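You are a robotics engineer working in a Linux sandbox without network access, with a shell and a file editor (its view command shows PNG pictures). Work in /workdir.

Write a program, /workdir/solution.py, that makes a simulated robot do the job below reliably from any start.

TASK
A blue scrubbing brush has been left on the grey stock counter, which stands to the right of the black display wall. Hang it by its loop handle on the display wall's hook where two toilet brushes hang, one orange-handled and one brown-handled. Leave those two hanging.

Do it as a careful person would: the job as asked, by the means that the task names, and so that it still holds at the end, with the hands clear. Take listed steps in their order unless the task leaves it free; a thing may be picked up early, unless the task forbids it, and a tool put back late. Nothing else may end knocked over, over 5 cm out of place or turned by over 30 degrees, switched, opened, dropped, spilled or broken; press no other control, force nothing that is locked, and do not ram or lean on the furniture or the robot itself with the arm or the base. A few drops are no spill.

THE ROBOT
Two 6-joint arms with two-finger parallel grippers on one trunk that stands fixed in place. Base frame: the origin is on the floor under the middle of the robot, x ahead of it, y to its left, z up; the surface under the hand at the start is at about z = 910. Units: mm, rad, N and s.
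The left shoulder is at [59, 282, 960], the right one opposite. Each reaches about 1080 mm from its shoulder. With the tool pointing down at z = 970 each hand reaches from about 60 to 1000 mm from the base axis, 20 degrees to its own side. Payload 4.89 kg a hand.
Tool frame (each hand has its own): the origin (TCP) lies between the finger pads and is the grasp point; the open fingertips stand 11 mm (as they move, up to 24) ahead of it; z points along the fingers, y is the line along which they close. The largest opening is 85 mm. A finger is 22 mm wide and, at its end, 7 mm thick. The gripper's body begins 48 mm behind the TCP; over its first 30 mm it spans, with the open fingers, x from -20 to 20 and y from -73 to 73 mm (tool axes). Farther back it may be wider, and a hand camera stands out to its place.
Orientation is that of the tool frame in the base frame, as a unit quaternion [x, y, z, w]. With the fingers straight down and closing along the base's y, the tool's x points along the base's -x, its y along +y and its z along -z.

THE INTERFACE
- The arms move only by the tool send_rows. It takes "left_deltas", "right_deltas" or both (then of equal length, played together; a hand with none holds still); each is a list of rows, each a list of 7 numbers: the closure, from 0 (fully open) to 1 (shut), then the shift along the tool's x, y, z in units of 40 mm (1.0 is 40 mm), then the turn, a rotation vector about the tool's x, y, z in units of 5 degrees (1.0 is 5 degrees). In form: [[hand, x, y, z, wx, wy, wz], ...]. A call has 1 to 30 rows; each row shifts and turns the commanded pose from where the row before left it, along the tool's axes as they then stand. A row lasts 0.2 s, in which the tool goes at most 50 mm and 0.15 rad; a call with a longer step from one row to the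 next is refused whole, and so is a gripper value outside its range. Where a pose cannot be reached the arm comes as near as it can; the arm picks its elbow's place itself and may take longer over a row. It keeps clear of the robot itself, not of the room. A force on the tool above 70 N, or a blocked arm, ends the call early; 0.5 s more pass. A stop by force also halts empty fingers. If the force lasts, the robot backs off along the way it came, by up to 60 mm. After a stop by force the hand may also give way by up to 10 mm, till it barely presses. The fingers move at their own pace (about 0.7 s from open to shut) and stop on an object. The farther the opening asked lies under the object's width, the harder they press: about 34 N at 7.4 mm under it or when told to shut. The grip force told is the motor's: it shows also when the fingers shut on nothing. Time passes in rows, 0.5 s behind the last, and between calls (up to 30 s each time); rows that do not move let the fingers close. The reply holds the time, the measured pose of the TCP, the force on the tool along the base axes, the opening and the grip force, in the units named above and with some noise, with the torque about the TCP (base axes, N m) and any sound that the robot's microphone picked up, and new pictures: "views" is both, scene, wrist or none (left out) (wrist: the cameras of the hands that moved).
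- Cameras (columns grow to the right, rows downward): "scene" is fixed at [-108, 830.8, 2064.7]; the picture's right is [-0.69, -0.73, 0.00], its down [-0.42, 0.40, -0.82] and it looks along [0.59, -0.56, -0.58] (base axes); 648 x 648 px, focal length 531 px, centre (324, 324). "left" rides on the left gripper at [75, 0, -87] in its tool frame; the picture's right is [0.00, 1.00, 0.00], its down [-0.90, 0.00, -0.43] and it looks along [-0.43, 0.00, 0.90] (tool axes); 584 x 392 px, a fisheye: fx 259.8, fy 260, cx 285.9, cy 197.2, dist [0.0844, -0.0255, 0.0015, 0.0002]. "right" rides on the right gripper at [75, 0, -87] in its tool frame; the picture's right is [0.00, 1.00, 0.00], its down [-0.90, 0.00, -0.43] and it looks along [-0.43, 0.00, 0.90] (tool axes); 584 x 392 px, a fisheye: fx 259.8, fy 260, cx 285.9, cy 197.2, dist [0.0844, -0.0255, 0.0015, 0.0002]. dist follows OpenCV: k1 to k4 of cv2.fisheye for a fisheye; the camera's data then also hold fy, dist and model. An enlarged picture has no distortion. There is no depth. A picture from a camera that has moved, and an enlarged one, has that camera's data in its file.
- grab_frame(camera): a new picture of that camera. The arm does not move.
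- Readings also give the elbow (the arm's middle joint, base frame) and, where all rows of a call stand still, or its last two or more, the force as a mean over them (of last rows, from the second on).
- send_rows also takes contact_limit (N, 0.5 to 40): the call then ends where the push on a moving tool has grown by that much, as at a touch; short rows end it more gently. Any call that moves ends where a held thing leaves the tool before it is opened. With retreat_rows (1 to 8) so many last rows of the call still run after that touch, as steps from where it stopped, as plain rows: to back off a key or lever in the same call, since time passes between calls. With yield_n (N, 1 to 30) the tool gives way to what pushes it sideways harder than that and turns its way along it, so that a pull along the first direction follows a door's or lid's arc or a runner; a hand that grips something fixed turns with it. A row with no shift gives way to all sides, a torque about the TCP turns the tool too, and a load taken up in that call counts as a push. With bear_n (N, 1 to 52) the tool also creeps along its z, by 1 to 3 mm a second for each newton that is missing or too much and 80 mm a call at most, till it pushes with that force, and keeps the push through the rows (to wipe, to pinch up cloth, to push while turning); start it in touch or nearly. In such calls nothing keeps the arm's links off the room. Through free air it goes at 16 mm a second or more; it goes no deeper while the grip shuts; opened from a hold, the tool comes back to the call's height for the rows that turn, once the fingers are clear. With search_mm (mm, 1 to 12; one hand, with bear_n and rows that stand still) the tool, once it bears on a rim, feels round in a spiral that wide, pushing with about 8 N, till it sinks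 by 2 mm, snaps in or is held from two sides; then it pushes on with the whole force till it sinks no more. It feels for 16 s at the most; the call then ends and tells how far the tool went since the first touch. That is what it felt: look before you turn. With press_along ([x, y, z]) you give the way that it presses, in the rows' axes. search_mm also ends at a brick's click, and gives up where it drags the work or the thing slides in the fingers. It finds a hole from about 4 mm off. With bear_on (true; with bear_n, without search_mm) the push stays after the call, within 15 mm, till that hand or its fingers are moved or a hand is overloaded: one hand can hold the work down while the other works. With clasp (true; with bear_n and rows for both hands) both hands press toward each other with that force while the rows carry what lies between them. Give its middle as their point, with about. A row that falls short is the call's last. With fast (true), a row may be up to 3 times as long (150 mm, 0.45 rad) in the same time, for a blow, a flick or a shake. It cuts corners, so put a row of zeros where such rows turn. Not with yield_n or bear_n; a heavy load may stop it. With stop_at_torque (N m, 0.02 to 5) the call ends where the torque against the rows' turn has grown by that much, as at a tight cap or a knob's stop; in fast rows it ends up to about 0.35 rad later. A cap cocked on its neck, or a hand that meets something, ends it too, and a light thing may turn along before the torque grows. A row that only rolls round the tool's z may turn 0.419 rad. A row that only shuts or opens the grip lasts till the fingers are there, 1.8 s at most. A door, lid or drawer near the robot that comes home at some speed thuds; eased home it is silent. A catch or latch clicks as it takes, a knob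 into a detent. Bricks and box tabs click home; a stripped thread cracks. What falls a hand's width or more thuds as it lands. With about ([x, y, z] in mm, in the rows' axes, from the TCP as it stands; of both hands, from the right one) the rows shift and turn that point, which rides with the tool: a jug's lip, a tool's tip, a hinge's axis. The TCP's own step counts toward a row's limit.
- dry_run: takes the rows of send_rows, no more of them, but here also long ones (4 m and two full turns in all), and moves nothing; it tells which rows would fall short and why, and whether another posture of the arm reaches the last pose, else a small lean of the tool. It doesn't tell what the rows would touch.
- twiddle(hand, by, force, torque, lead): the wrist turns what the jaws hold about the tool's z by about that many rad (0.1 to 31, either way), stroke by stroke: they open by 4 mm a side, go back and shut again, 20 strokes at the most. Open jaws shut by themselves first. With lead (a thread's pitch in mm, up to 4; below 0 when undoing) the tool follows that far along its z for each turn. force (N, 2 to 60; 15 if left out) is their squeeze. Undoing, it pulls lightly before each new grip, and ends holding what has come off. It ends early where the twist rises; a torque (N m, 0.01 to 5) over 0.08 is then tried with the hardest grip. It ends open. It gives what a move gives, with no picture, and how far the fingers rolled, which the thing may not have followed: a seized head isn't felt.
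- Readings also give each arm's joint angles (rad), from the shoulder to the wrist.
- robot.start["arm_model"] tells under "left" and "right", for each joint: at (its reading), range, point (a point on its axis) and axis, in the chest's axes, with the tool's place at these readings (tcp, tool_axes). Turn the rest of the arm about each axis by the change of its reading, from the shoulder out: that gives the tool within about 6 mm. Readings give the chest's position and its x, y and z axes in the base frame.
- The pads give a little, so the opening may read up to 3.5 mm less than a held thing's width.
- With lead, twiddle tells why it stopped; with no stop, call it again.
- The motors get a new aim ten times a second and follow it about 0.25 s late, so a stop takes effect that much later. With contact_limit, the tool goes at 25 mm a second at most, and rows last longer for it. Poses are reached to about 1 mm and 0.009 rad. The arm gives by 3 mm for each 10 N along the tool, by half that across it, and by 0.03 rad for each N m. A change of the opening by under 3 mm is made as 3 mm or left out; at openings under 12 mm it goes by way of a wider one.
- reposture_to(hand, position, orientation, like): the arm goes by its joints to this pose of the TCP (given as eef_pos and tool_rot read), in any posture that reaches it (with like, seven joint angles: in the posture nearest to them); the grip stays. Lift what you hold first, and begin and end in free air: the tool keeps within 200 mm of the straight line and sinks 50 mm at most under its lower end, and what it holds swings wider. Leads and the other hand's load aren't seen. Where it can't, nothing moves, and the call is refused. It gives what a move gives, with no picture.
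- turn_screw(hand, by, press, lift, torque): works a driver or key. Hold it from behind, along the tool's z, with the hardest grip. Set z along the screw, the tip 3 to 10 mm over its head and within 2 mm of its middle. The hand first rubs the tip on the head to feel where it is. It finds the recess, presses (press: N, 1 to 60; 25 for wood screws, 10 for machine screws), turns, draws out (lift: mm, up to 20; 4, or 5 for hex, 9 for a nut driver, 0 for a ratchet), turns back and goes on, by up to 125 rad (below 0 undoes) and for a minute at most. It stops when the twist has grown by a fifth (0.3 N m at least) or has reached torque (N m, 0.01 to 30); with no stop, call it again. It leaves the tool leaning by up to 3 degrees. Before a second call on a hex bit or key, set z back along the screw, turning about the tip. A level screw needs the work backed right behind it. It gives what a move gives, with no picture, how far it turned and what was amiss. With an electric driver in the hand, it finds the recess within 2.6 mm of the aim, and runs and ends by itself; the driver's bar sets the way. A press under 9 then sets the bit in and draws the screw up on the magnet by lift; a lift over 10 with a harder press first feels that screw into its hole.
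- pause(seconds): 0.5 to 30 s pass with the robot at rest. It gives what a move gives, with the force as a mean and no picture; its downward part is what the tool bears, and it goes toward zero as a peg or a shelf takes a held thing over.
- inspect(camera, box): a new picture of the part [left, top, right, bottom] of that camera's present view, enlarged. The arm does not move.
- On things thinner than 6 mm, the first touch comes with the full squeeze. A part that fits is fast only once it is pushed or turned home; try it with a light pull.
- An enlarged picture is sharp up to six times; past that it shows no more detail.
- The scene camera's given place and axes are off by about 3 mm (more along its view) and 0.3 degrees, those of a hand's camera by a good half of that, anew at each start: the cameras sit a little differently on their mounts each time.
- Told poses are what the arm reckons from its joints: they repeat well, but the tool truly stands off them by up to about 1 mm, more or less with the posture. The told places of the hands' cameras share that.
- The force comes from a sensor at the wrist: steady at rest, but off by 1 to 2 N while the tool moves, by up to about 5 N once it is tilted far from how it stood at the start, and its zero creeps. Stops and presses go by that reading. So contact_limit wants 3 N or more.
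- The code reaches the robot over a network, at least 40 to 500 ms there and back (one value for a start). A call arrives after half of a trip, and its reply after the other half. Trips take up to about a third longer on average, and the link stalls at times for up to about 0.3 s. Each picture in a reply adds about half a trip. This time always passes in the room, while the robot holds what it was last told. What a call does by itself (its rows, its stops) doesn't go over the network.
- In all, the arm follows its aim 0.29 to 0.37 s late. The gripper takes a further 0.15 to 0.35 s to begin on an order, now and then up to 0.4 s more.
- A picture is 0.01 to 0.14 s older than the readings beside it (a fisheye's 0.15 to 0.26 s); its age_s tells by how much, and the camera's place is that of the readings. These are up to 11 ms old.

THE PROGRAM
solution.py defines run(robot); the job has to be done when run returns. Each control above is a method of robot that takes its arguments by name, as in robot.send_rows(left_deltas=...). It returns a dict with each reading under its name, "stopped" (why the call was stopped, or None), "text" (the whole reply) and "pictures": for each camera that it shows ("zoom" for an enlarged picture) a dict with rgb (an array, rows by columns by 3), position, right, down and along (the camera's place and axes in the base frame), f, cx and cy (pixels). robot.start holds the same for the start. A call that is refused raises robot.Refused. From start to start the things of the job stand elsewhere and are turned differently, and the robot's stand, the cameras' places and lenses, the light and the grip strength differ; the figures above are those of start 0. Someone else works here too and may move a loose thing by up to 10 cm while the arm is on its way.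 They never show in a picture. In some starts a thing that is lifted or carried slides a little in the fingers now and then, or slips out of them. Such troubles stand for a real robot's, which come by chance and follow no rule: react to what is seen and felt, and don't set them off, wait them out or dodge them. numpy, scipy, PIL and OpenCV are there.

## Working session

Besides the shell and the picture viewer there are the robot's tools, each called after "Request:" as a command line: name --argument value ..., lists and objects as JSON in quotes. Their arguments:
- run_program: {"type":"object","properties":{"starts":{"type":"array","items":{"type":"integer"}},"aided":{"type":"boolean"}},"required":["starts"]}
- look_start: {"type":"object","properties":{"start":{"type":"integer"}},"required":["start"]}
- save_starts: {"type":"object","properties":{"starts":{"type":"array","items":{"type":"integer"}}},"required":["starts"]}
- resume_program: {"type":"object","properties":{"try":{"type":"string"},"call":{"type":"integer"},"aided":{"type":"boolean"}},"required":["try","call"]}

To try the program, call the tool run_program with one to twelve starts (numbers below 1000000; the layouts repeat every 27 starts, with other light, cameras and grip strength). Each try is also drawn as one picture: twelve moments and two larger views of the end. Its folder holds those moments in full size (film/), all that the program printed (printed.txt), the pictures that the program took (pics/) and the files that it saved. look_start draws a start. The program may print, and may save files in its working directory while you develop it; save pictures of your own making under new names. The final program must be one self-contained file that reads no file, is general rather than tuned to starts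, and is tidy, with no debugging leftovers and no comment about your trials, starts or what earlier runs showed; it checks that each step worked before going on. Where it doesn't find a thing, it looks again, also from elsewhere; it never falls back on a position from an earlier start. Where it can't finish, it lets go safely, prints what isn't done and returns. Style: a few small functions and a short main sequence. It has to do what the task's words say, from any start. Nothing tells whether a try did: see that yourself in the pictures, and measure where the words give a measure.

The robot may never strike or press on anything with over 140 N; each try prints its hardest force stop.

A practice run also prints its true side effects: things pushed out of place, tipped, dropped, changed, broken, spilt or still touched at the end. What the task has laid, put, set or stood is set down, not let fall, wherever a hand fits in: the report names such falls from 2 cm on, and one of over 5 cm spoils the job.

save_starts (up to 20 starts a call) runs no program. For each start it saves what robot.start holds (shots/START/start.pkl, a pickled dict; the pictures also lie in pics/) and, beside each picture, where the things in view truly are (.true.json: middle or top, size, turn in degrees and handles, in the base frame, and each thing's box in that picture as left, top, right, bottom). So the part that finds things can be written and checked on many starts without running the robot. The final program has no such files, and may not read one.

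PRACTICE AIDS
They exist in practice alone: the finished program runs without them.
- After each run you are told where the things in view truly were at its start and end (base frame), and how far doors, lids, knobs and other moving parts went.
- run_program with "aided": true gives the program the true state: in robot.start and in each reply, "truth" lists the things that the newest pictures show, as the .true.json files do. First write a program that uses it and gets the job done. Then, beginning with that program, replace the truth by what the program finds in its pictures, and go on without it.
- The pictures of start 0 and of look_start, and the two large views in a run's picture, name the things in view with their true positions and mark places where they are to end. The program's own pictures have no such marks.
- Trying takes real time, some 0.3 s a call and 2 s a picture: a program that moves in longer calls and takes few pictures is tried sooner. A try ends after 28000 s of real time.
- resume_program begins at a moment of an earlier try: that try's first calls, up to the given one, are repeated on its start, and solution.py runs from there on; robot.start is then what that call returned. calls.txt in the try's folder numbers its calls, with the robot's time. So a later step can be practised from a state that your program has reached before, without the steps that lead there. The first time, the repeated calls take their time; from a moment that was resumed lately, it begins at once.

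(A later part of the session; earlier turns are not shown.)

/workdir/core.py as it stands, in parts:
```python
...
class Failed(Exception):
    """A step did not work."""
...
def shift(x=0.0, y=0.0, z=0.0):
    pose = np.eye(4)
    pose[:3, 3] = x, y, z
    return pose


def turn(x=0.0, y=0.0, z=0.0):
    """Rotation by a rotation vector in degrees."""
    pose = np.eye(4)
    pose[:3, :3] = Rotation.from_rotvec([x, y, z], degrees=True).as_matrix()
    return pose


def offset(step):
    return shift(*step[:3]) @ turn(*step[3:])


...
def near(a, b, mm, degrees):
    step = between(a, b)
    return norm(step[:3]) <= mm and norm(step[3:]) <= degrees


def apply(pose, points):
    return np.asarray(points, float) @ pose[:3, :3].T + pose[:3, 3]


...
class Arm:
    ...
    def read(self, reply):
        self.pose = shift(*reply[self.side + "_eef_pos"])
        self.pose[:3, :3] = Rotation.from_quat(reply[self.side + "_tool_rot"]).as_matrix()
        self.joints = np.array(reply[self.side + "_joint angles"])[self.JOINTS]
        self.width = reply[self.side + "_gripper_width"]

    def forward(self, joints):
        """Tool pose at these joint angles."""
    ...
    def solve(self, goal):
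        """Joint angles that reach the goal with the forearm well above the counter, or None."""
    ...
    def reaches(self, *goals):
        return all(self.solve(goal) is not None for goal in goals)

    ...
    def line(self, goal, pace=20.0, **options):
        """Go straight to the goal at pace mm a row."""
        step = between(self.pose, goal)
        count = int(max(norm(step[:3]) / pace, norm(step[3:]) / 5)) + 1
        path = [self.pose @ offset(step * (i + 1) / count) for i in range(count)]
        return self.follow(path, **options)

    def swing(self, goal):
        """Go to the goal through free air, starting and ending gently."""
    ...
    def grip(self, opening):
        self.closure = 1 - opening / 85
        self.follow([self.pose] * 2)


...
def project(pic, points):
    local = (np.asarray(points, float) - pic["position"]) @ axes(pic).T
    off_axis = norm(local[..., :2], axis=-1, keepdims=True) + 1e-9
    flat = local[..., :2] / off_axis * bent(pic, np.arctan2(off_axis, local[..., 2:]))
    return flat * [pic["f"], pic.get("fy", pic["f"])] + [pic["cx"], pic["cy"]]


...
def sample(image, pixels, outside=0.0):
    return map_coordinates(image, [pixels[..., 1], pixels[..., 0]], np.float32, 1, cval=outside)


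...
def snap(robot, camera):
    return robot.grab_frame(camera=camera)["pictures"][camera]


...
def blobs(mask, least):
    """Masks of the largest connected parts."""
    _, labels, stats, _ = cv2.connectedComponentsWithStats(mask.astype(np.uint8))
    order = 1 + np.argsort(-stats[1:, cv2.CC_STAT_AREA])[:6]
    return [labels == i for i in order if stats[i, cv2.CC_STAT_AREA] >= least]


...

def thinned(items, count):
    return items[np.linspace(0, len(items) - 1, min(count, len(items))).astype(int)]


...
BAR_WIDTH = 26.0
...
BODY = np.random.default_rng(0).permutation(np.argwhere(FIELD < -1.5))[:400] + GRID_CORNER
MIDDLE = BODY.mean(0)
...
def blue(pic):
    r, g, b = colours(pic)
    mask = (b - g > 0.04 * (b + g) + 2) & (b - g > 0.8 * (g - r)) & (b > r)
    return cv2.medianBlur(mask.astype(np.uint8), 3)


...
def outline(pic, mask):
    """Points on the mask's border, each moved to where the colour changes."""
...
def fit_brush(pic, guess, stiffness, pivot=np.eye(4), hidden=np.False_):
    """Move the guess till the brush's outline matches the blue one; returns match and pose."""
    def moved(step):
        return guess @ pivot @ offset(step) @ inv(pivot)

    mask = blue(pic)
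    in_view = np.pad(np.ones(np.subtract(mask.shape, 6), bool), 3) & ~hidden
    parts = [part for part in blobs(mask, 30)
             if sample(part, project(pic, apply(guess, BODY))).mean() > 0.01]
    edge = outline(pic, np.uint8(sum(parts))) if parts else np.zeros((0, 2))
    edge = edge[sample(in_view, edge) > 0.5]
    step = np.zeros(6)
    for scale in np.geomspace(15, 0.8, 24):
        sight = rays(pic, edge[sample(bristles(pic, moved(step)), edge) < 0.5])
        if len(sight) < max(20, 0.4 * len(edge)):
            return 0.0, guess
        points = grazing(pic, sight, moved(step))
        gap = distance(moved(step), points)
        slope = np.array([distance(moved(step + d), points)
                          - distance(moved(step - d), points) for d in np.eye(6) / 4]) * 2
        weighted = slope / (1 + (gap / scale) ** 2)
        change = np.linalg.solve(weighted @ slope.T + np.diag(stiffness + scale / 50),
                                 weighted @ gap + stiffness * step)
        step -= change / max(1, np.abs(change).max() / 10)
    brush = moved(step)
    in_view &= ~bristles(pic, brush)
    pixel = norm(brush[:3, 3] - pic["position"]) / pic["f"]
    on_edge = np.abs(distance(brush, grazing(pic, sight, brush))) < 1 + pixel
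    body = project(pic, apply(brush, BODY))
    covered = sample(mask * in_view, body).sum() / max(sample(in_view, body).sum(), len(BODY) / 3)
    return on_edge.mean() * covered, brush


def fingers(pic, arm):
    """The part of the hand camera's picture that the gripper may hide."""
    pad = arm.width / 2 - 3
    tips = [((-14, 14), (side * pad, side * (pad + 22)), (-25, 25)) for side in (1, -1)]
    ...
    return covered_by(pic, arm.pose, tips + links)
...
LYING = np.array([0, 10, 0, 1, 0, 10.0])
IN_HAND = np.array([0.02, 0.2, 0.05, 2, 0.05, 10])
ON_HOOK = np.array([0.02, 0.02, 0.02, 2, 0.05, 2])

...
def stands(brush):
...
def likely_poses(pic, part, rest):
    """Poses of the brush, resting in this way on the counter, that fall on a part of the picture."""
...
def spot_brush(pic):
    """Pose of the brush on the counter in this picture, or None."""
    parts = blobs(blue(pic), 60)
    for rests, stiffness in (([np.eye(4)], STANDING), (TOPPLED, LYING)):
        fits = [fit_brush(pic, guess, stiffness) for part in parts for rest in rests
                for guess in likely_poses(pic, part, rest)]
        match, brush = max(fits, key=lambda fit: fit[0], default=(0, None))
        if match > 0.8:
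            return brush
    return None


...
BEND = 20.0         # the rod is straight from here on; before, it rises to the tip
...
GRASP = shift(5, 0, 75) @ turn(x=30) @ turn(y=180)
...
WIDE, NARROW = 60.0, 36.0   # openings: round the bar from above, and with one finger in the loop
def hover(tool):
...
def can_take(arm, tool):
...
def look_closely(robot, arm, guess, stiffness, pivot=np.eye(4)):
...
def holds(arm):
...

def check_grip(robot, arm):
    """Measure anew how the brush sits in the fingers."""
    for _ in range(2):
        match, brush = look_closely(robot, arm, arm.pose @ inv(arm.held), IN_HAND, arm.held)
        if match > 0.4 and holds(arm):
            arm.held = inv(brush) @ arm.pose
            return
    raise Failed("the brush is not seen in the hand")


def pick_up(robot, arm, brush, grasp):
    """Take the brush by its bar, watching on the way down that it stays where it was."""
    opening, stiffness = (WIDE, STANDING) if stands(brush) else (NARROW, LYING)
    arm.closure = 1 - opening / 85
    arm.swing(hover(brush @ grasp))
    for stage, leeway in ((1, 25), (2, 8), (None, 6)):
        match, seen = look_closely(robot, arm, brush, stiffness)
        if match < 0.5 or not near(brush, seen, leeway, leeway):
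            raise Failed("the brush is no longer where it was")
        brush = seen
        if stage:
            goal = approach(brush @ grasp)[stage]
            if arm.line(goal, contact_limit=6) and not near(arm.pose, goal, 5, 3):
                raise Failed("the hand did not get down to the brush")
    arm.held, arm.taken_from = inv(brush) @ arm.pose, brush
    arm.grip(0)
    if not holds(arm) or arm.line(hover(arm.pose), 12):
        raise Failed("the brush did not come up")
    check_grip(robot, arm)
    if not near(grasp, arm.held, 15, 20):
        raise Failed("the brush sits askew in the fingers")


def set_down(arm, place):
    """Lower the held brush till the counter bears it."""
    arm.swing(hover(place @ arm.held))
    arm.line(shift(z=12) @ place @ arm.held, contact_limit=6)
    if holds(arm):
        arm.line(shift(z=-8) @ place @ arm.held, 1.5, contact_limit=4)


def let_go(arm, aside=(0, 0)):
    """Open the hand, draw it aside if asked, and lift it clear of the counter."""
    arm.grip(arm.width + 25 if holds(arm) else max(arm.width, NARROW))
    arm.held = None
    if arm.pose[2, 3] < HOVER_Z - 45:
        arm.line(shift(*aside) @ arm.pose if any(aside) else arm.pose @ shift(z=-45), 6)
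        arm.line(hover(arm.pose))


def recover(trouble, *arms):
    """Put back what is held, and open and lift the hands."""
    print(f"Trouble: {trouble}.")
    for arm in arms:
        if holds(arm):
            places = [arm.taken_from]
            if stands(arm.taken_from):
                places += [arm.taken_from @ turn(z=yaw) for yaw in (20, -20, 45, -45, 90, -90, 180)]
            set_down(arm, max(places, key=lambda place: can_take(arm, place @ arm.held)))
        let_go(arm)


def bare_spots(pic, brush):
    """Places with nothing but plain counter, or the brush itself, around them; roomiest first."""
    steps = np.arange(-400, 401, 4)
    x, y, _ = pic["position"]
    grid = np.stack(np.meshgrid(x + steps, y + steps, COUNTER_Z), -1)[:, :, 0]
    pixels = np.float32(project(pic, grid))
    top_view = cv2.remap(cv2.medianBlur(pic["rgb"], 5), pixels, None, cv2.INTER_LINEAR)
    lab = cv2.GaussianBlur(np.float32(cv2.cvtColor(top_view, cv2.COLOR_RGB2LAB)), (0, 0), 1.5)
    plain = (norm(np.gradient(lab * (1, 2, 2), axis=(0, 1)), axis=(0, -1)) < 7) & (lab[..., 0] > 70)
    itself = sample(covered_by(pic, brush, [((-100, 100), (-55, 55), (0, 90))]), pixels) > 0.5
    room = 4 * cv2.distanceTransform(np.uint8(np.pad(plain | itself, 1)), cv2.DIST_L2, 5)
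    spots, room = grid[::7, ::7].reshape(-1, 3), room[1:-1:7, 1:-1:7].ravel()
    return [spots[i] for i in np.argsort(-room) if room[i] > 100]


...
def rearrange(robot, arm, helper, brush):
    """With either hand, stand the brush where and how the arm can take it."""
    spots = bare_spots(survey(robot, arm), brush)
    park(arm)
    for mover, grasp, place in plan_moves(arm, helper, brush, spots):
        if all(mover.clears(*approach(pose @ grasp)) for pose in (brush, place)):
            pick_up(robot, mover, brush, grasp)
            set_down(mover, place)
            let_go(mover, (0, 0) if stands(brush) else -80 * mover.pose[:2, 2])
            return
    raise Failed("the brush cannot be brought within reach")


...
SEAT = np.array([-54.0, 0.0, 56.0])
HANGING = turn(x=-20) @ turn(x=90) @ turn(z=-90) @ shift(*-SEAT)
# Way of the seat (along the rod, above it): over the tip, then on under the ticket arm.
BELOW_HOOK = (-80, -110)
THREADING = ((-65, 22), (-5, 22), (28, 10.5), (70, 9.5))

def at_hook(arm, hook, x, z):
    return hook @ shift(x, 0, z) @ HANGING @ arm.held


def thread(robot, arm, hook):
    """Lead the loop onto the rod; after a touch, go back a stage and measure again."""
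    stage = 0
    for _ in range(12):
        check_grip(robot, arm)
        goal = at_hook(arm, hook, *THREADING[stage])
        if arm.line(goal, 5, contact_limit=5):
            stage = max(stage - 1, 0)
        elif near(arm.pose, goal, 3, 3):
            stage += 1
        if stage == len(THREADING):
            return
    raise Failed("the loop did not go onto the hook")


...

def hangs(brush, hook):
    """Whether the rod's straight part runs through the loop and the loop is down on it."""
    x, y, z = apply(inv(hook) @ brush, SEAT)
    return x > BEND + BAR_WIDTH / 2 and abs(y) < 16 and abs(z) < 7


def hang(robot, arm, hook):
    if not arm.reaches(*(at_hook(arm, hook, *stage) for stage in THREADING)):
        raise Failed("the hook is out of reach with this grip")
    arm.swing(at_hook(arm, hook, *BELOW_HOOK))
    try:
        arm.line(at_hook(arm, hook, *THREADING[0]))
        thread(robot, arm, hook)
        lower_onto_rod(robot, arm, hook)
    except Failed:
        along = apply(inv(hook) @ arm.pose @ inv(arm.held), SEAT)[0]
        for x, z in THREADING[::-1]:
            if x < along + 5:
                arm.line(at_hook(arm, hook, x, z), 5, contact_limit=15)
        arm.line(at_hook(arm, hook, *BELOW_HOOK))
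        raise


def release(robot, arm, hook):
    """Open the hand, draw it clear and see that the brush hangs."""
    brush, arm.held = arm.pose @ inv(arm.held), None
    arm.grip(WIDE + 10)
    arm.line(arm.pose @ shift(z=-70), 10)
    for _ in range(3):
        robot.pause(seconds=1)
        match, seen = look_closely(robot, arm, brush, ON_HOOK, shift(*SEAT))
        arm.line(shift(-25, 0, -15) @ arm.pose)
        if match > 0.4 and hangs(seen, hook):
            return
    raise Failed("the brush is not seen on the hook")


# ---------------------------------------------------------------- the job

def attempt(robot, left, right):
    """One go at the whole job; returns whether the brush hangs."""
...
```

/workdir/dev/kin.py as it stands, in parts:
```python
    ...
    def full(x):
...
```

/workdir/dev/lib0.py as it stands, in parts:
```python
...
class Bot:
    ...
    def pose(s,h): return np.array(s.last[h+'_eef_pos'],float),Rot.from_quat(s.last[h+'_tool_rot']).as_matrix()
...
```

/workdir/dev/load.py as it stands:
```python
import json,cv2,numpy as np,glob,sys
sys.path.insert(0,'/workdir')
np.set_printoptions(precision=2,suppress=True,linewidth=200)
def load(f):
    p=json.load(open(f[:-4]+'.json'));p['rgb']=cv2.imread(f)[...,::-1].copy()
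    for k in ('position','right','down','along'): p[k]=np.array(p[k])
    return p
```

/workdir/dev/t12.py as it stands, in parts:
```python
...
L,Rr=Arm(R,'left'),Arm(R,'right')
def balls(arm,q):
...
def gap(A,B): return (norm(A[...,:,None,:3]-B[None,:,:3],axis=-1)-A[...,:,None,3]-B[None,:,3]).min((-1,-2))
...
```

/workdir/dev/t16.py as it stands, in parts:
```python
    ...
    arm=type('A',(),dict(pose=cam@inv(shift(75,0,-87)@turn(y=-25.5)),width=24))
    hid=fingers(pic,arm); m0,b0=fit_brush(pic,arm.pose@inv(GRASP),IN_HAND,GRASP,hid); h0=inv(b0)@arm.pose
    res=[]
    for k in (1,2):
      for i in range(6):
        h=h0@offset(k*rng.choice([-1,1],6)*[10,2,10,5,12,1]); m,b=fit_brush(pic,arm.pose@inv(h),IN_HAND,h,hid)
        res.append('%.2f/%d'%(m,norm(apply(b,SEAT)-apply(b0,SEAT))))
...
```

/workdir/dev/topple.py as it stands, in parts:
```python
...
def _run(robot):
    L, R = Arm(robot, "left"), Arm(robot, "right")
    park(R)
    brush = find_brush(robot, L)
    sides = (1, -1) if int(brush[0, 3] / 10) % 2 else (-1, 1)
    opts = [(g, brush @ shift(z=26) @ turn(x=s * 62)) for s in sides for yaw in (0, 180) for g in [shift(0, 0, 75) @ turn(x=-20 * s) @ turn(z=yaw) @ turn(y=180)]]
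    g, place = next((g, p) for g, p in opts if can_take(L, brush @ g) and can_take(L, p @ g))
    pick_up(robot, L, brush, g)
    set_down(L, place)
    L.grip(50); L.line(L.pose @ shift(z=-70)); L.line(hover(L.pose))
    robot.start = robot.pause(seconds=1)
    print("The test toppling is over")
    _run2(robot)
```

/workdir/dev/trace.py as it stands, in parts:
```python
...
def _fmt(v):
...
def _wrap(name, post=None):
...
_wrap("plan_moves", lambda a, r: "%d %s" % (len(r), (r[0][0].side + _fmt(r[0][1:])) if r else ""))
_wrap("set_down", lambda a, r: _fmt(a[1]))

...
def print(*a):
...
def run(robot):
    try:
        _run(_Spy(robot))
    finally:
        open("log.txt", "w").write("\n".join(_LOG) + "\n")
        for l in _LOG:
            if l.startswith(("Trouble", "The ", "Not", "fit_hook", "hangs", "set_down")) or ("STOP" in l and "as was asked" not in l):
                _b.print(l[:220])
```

```bash
cd /workdir && python3 - <<'E'
s=open('core.py').read()
s=s.replace('''    mask = blue(pic)
    in_view = np.pad(np.ones(np.subtract(mask.shape, 6), bool), 3) & ~hidden
    parts = [part for part in blobs(mask, 30)
             if sample(part, project(pic, apply(guess, BODY))).mean() > 0.01]
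    edge = outline(pic, np.uint8(sum(parts))) if parts else np.zeros((0, 2))
    edge = edge[sample(in_view, edge) > 0.5]
''','''    parts = [part for part in blobs(blue(pic), 30)
             if sample(part, project(pic, apply(guess, BODY))).mean() > 0.01]
    if not parts:
        return 0.0, guess
    pixel = norm(apply(guess, MIDDLE) - pic["position"]) / pic["f"]
    over_rod = cv2.getStructuringElement(cv2.MORPH_ELLIPSE, [2 * int(5 / pixel) + 1] * 2)
    mask = cv2.morphologyEx(np.uint8(sum(parts)), cv2.MORPH_CLOSE, over_rod)
    in_view = np.pad(np.ones(np.subtract(mask.shape, 6), bool), 3) & ~hidden
    edge = outline(pic, mask)
    edge = edge[sample(in_view, edge) > 0.5]
''')
s=s.replace('''    pixel = norm(brush[:3, 3] - pic["position"]) / pic["f"]
''','')
a=s.index('def check_grip'); b=s.index('def pick_up')
s=s[:a]+'''def fit_grip(pic, arm):
    """Match and pose of the tool on the held brush; searches wider where the brush has slid."""
    def refit(held):
        match, brush = fit_brush(pic, arm.pose @ inv(held), IN_HAND, held, fingers(pic, arm))
        return match, inv(brush) @ arm.pose

    match, held = refit(arm.held)
    if match > 0.8 and near(arm.held, held, 4, 4):
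        return match, held
    slides = [shift(x, 0, z) @ turn(y=y) for x in (-10, 10) for z in (-10, 10) for y in (-12, 12)]
    fits = [(match, held)] + [refit(arm.held @ slide) for slide in slides]
    return refit(best_of(fits)[1])


def check_grip(robot, arm):
    """Measure anew how the brush sits in the fingers."""
    for _ in range(2 * holds(arm)):
        match, held = fit_grip(snap(robot, arm.side), arm)
        if match > 0.5:
            arm.held = held
            return
    raise Failed("the brush is not seen in the hand")


'''+s[b:]
s=s.replace('''def thinned(items''','''def best_of(fits):
    return max(fits, key=lambda fit: fit[0], default=(0.0, None))


def thinned(items''')
s=s.replace('''        fits = [fit_brush(pic, guess, stiffness) for part in parts for rest in rests
                for guess in likely_poses(pic, part, rest)]
        match, brush = max(fits, key=lambda fit: fit[0], default=(0, None))
        if match > 0.8:''','''        match, brush = best_of(fit_brush(pic, guess, stiffness) for part in parts for rest in rests
                               for guess in likely_poses(pic, part, rest))
        if match > 0.82:''')
s=s.replace("        self.closure = 1 - opening / 85\n        self.follow","        self.closure = max(0.0, 1 - opening / 85)\n        self.follow")
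s=s.replace("arm.grip(WIDE + 10)","arm.grip(arm.width + 25)")
open('core.py','w').write(s)
t=open('dev/t16.py').read()
t=t.replace("m,b=fit_brush(pic,arm.pose@inv(h),IN_HAND,h,hid)","arm.held=h; m,h=fit_grip(pic,arm); b=arm.pose@inv(h)").replace("m0,b0=fit_brush(pic,arm.pose@inv(GRASP),IN_HAND,GRASP,hid); h0=inv(b0)@arm.pose","arm.held=GRASP; m0,h0=fit_grip(pic,arm); b0=arm.pose@inv(h0)").replace("range(6)","range(5)")
open('dev/t16.py','w').write(t)
E
time python3 dev/t16.py
```

```text
029_left.png 1.00 1.00/0 1.00/0 1.00/1 1.00/2 0.98/2 0.97/0 0.82/3 1.00/3 0.39/24 0.96/3
037_left.png 0.99 0.99/2 1.00/0 1.00/0 1.00/0 0.99/2 0.94/7 0.82/1 0.87/7 0.98/3 0.97/4
045_left.png 0.76 0.85/8 0.79/4 0.74/5 0.71/6 0.75/4 0.68/14 0.69/11 0.45/35 0.73/9 0.94/15
030_left.png 0.99 0.99/1 0.99/0 0.99/0 1.00/1 0.99/0 0.41/22 0.87/2 0.88/6 0.93/5 0.90/6
037_left.png 0.97 0.96/2 0.98/1 0.98/1 0.97/0 0.98/1 0.98/2 0.93/4 0.91/7 0.93/6 0.91/7
045_left.png 0.96 0.99/1 0.96/3 0.97/2 0.99/1 0.98/0 0.90/9 0.88/7 0.90/2 0.94/1 0.77/11
031_left.png 1.00 0.99/1 1.00/2 1.00/0 1.00/1 0.98/2 0.92/8 0.86/10 0.92/7 0.89/6 0.92/8
039_left.png 0.97 0.99/1 0.99/1 0.96/2 0.98/1 0.97/2 0.91/2 0.95/4 0.89/5 0.97/3 0.90/8
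046_left.png 0.88 0.86/2 0.86/1 0.90/2 0.91/3 0.90/2 0.86/8 0.83/6 0.86/9 0.90/5 0.90/3
real	2m35.658s
user	2m35.613s
sys	0m0.692s
```

```bash
cd /workdir && nproc && cat > dev/t17.py <<'E'
import sys,re,os; os.environ['OMP_NUM_THREADS']='1'; sys.path.insert(0,'/workdir/dev')
from load import *
import core
from core import *
from multiprocessing import Pool
def job(a):
    d,st=a; core.IN_HAND=np.array(st)
    fs=sorted(glob.glob('runs/%s/pics/*left.png'%d)); L=open('runs/%s/log.txt'%d).read().split('\n')
    T=[np.array(eval(re.search(r'\[.*?\]',l).group())) for l in L if l.startswith('  truth')]
    held=GRASP; E=[];M=[]
    for f,t in zip(fs[-8:-1],T[-8:-1]):
        pic=load(f); cam=shift(*pic['position']); cam[:3,:3]=np.c_[-pic['down'],pic['right'],pic['along']]
        arm=type('A',(),dict(pose=cam@inv(shift(75,0,-87)@turn(y=-25.5)),width=24,held=held))
        m,held=fit_grip(pic,arm); M.append(m); E.append(apply(arm.pose@inv(held),(0,0,42))-t)
    return np.array(E)[1:],M
if __name__=='__main__':
  ds=['016_start%d'%i for i in (28,10,27,29,30,32,33,35,36)]+['014_start4','009_start2']
  with Pool(4) as p:
    for st in ([0.02,0.2,0.05,2,0.05,10],[0.005,0.05,0.005,0.3,0.01,3],[0.01,0.02,0.01,0.1,0.02,0.5]):
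        r=p.map(job,[(d,st) for d in ds]); E=np.array([x[0] for x in r]); M=np.array([x[1] for x in r])
        print(st,'mean',E.mean((0,1)),'sd',E.std((0,1)),'max',np.abs(E).max((0,1)),'minmatch',M.min(1)); print('  28:',E[0,:,1],M[0])
E
time python3 dev/t17.py
```

```text
2
[0.02, 0.2, 0.05, 2, 0.05, 10] mean [-1.41  0.78  0.29] sd [1.53 1.71 1.89] max [5.48 4.03 4.3 ] minmatch [0.85 0.97 0.91 0.85 0.89 0.91 0.93 0.95 0.95 0.92 0.99]
  28: [ 1.4   1.39 -4.03 -3.35 -3.13 -1.33] [1.   0.97 0.99 0.85 0.88 0.87 0.88]
[0.005, 0.05, 0.005, 0.3, 0.01, 3] mean [-1.3   1.26  0.15] sd [1.5  1.26 1.84] max [5.21 3.2  3.25] minmatch [0.96 0.97 0.99 0.85 0.89 0.91 0.93 0.95 0.95 0.98 0.99]
  28: [1.95 1.62 1.37 2.13 1.49 2.12] [1.   0.97 0.99 0.99 0.97 0.96 0.96]
[0.01, 0.02, 0.01, 0.1, 0.02, 0.5] mean [-1.35  1.23  0.14] sd [1.49 1.3  1.84] max [5.22 3.24 3.24] minmatch [0.96 0.97 0.99 0.85 0.89 0.89 0.93 0.95 0.95 0.98 0.99]
  28: [2.04 1.63 1.64 2.23 1.6  2.06] [1.   0.98 0.99 0.99 0.97 0.96 0.96]
real	0m27.979s
user	0m52.553s
sys	0m0.399s
```

```bash
cd /workdir && python3 - <<'E'
s=open('core.py').read()
s=s.replace("IN_HAND = np.array([0.02, 0.2, 0.05, 2, 0.05, 10])","IN_HAND = np.array([0.005, 0.05, 0.005, 0.3, 0.01, 3])")
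s=s.replace("ON_HOOK = np.array([0.02, 0.02, 0.02, 2, 0.05, 2])","ON_HOOK = np.array([0.01, 0.01, 0.01, 0.3, 0.05, 0.3])")
a=s.index('def set_down'); b=s.index('def let_go')
s=s[:a]+'''def set_down(robot, arm, place):
    """Lower the held brush till the counter bears it."""
    arm.swing(hover(place @ arm.held))
    match, held = fit_grip(snap(robot, arm.side), arm)
    if match > 0.5:
        arm.held = held
    touched = (arm.line(shift(z=12) @ place @ arm.held, contact_limit=6)
               or arm.line(shift(z=-20) @ place @ arm.held, 1.5, contact_limit=4))
    if not (touched and holds(arm)):
        raise Failed("the counter was not felt under the brush")


def put_back(robot, arm):
    """Return the held brush to its place, turned if the arm's reach calls for it."""
    yaws = (0, 20, -20, 45, -45, 90, -90, 180) if stands(arm.taken_from) else (0,)
    places = [arm.taken_from @ turn(z=yaw) for yaw in yaws]
    try:
        set_down(robot, arm, max(places, key=lambda place: can_take(arm, place @ arm.held)))
    except Failed:
        if holds(arm):
            raise


'''+s[b:]
a=s.index('def recover'); b=s.index('def bare_spots')
s=s[:a]+'''def recover(robot, trouble, *arms):
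    """Put back what is held, and open and lift the hands."""
    print(f"Trouble: {trouble}.")
    for arm in arms:
        if holds(arm):
            put_back(robot, arm)
        let_go(arm)


'''+s[b:]
s=s.replace("recover(trouble,","recover(robot, trouble,").replace("set_down(mover, place)","set_down(robot, mover, place)")
a=s.index('def thread('); b=s.index('# ---------------------------------------------------------------- the job')
s=s[:a]+'''def hangs(brush, hook):
    """Whether the rod runs through the loop, behind its rising tip, and the loop is down on it."""
    x, y, z = apply(inv(hook) @ brush, SEAT)
    return x > BEND and abs(y) < 16 and abs(z) < 8


def thread(robot, arm, hook):
    """Lead the loop onto the rod, seeing at each stage that the brush got there."""
    stage = 0
    for _ in range(14):
        touched = arm.line(at_hook(arm, hook, *THREADING[stage]), 5, contact_limit=5)
        check_grip(robot, arm)
        if not near(GRASP, arm.held, 30, 30):
            raise Failed("the brush has slid too far in the fingers")
        if near(arm.pose, at_hook(arm, hook, *THREADING[stage]), 4, 5):
            stage += 1
        elif touched:
            stage = max(stage - 1, 0)
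        if stage == len(THREADING):
            return
    raise Failed("the loop did not go onto the hook")


def unthread(arm, hook):
    along = apply(inv(hook) @ arm.pose @ inv(arm.held), SEAT)[0]
    for x, z in (*THREADING[::-1], BELOW_HOOK):
        if x < along + 5:
            arm.line(at_hook(arm, hook, x, z), 5, contact_limit=15)


def lower_onto_rod(robot, arm, hook):
    for _ in range(3):
        touched = arm.line(at_hook(arm, hook, THREADING[-1][0], -10), 1, contact_limit=3.5)
        check_grip(robot, arm)
        if touched and hangs(arm.pose @ inv(arm.held), hook):
            return
    raise Failed("the rod was not felt in the loop")


def hang(robot, arm, hook):
    """Bring the held brush to rest on the rod."""
    if not arm.reaches(*(at_hook(arm, hook, *stage) for stage in THREADING)):
        raise Failed("the hook is out of reach with this grip")
    arm.swing(at_hook(arm, hook, *BELOW_HOOK))
    try:
        thread(robot, arm, hook)
        lower_onto_rod(robot, arm, hook)
    except Failed:
        if holds(arm):
            unthread(arm, hook)
            raise
        print("The brush slipped out of the fingers at the hook.")


def release(robot, arm, hook):
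    """Open the hand, draw it clear and see that the brush hangs."""
    brush, arm.held = arm.pose @ inv(arm.held), None
    arm.grip(BAR_WIDTH + 24)
    arm.line(arm.pose @ shift(z=-70), 10)
    verdicts = []
    for _ in range(3):
        robot.pause(seconds=1)
        match, seen = look_closely(robot, arm, brush, ON_HOOK, shift(*SEAT))
        if match > 0.5:
            verdicts.append(hangs(seen, hook))
        arm.line(shift(-30, -5, -15) @ arm.pose)
    if not any(verdicts):
        raise Failed("the brush is not seen on the hook")


'''+s[b:]
open('core.py','w').write(s)
t=open('dev/trace.py').read().replace('_wrap("set_down", lambda a, r: _fmt(a[1]))','_wrap("set_down", lambda a, r: _fmt(a[2]))').replace('"fit_hook", "hangs", "set_down"','"set_down"')
open('dev/trace.py','w').write(t)
E
sed -i 's/set_down(L, place)/set_down(robot, L, place)/' dev/topple.py
cat > dev/t18.py <<'E'
import sys; sys.path.insert(0,'/workdir/dev')
from t12 import *
rng=np.random.default_rng(0)
for dx in (-50,0,50):
  for dy in (-50,0,50):
    hook=shift(452+dx,599+dy,1657); L.held=GRASP
    g=at_hook(L,hook,70,0)@shift(z=-70); ps=[shift(-30*i,-5*i,-15*i)@g for i in range(4)]
    obst=np.vstack([apply(hook,np.linspace((0,0,5),(300,0,0),30)),apply(hook,np.linspace((165,0,0),(165,0,-430),30)),apply(hook,np.linspace((20,-35,60),(20,45,130),5))])
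    worst=1e9;xm=0;zm=1e9
    for i in range(60):
        q0=L.solve(hover(shift(rng.uniform(270,600),rng.uniform(-330,90),910)@turn(z=rng.uniform(0,360))@GRASP)); q1=L.solve(at_hook(L,hook,*BELOW_HOOK))
        if q0 is None or q1 is None: continue
        for s in np.linspace(0,1,15):
            q=q0+s*(q1-q0); B=np.vstack([balls(L,q),np.c_[apply(L.forward(q)@inv(GRASP),BODY[:40]),np.full(40,25)]])
            worst=min(worst,gap(B,np.c_[obst,np.full(len(obst),5)])); xm=max(xm,(B[:,0]+B[:,3]).max()); zm=min(zm,(B[-40:,2]-25).min())
    ok=0
    for i in range(100):
        L.held=GRASP@offset(rng.uniform(-1,1,6)*[10,3,10,0,15,0]+[0,0,0,-rng.uniform(0,12),0,0]); ok+=L.reaches(*(at_hook(L,hook,*st) for st in THREADING))
    print(dx,dy,[None if L.solve(p) is None else L.solve(p)[4].round(2) for p in ps],'gap %d xmax %d zmin %d'%(worst,xm,zm),'reach',ok)
E
python3 dev/t18.py | sed 's/np.float64//g'
```

```text
-50 -50 [None, None, None, None] gap 42 xmax 751 zmin 1021 reach 97
-50 0 [(2.45), (2.46), (2.47), (2.49)] gap 0 xmax 795 zmin 1021 reach 56
-50 50 [(2.26), (2.24), (2.22), (2.18)] gap 1000000000 xmax 0 zmin 1000000000 reach 29
0 -50 [None, None, None, None] gap 59 xmax 780 zmin 1021 reach 96
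0 0 [(2.46), (2.47), (2.48), (2.5)] gap 43 xmax 807 zmin 1021 reach 100
0 50 [(2.31), (2.3), (2.29), (2.27)] gap 37 xmax 795 zmin 1021 reach 92
50 -50 [None, None, None, None] gap 71 xmax 821 zmin 1021 reach 99
50 0 [(2.47), (2.48), (2.49), (2.5)] gap 63 xmax 822 zmin 1021 reach 100
50 50 [(2.34), (2.34), (2.33), (2.33)] gap 53 xmax 821 zmin 1021 reach 100
```

```bash
cd /workdir && python3 - <<'E'
s=open('core.py').read()
s=s.replace('''    return hook @ shift(x, 0, z) @ HANGING @ arm.held
''','''    """Tool pose that brings the loop here, turned a little if the arm's reach calls for it."""
    def turned(yaw):
        return hook @ shift(x, 0, z) @ turn(z=yaw) @ HANGING @ arm.held

    return turned(max((0, 6, -6, 12, -12, 18, 24),
                      key=lambda yaw: arm.reaches(turned(yaw - 4), turned(yaw + 4))))
''')
s=s.replace("BELOW_HOOK = (-80, -110)","BELOW_HOOK = (-70, -100)").replace("THREADING = ((-65, 22)","THREADING = ((-55, 22)")
open('core.py','w').write(s)
t=open('dev/t18.py').read()
t=t.replace("xm=max(xm,(B[:,0]+B[:,3]).max())","xm=max(xm,((B[:,0]+B[:,3])*(B[:,1]>100+dy)).max())").replace("for dx in (-50,0,50)","for dx in (-50,0,50,100)").replace("for dy in (-50,0,50)","for dy in (-50,0,50,100)").replace("rng.uniform(270,600),rng.uniform(-330,90)","rng.uniform(270,580)+dx,rng.uniform(-330,70)+dy")
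open('dev/t18.py','w').write(t)
E
python3 dev/t18.py | sed 's/np.float64//g'
```

```text
-50 -50 [None, None, None, None] gap 44 xmax 727 zmin 1021 reach 100
-50 0 [(2.45), (2.46), (2.47), (2.49)] gap 23 xmax 761 zmin 1021 reach 100
-50 50 [(2.26), (2.24), (2.22), (2.18)] gap 23 xmax 741 zmin 1021 reach 100
-50 100 [(2.07), (2.02), (1.94), (1.82)] gap 18 xmax 775 zmin 1021 reach 100
0 -50 [None, None, None, None] gap 58 xmax 787 zmin 1021 reach 100
0 0 [(2.46), (2.47), (2.48), (2.5)] gap 49 xmax 765 zmin 1021 reach 100
0 50 [(2.31), (2.3), (2.29), (2.27)] gap 29 xmax 832 zmin 1021 reach 100
0 100 [(2.15), (2.12), (2.08), (2.03)] gap 30 xmax 811 zmin 1021 reach 100
50 -50 [None, None, None, None] gap 66 xmax 812 zmin 1021 reach 100
50 0 [(2.47), (2.48), (2.49), (2.5)] gap 53 xmax 838 zmin 1021 reach 100
50 50 [(2.34), (2.34), (2.33), (2.33)] gap 47 xmax 806 zmin 1021 reach 100
50 100 [(2.21), (2.19), (2.17), (2.14)] gap 43 xmax 862 zmin 1021 reach 100
100 -50 [None, None, None, None] gap 73 xmax 833 zmin 1021 reach 100
100 0 [(2.48), (2.48), (2.49), (2.5)] gap 63 xmax 827 zmin 1021 reach 100
100 50 [(2.36), (2.36), (2.36), (2.36)] gap 61 xmax 871 zmin 1021 reach 100
100 100 [(2.25), (2.24), (2.22), (2.21)] gap 52 xmax 885 zmin 1021 reach 100
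```

```bash
cd /workdir && cat > dev/t19.py <<'E'
import sys; sys.path.insert(0,'/workdir/dev')
from t12 import *
L.HIGH=L.HIGH.copy(); L.HIGH[4]=3.1
for dx,dy in ((0,-50),(50,-50),(0,-100),(0,0)):
    hook=shift(452+dx,599+dy,1657)
    for tilt in (0,10,-10):
        row=[]
        for yaw in (-24,-12,0,12):
            p=hook@shift(70)@turn(z=yaw)@turn(x=tilt)@HANGING@GRASP
            row.append('/'.join('  - ' if q is None else '%.2f'%q[4] for q in (L.solve(shift(-125,0,22)@p),L.solve(p),L.solve(p@shift(z=-45)),L.solve(p@shift(z=-70)))))
        print(dx,dy,tilt,*row,sep='  ')
E
python3 dev/t19.py
```

```text
0  -50  0    - /1.76/1.80/1.84  1.98/2.15/2.24/2.30  2.40/2.45/2.54/2.60  2.67/2.68/2.75/2.78
0  -50  10    - /  - /  - /  -   2.01/2.19/2.29/2.36  2.46/2.51/2.62/2.69  2.76/2.77/2.87/2.92
0  -50  -10    - /1.69/1.72/1.74  1.88/2.06/2.13/2.18  2.28/2.34/2.41/2.46  2.53/2.54/2.60/2.63
50  -50  0  1.56/1.83/1.87/1.91  2.07/2.18/2.25/2.30  2.43/2.46/2.54/2.59  2.67/2.68/2.74/2.77
50  -50  10    - /  - /1.91/1.95  2.11/2.22/2.31/2.37  2.49/2.52/2.62/2.68  2.77/2.77/2.86/2.90
50  -50  -10  1.50/1.76/1.79/1.82  1.98/2.09/2.15/2.19  2.31/2.35/2.42/2.45  2.53/2.54/2.59/  - 
0  -100  0  1.72/1.96/2.04/2.10  2.29/2.31/2.41/2.47  2.60/2.58/2.67/2.71  2.79/2.76/2.81/2.83
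0  -100  10    - /2.00/2.09/2.15  2.34/2.36/2.48/2.55  2.69/2.65/2.76/2.82  2.92/2.88/2.96/2.98
0  -100  -10  1.63/1.88/1.94/1.98  2.17/2.21/2.29/2.34  2.47/2.45/2.52/2.56  2.63/2.61/2.66/  - 
0  0  0    - /1.57/1.57/1.57  1.63/1.98/2.05/2.10  2.17/2.31/2.40/2.46  2.51/2.57/2.66/2.70
0  0  10    - /  - /  - /  -     - /2.01/2.10/2.15  2.21/2.37/2.47/2.54  2.58/2.65/2.75/2.81
0  0  -10    - /1.52/1.51/1.50  1.56/1.90/1.96/1.99  2.06/2.21/2.29/2.33  2.38/2.45/2.52/2.55
```

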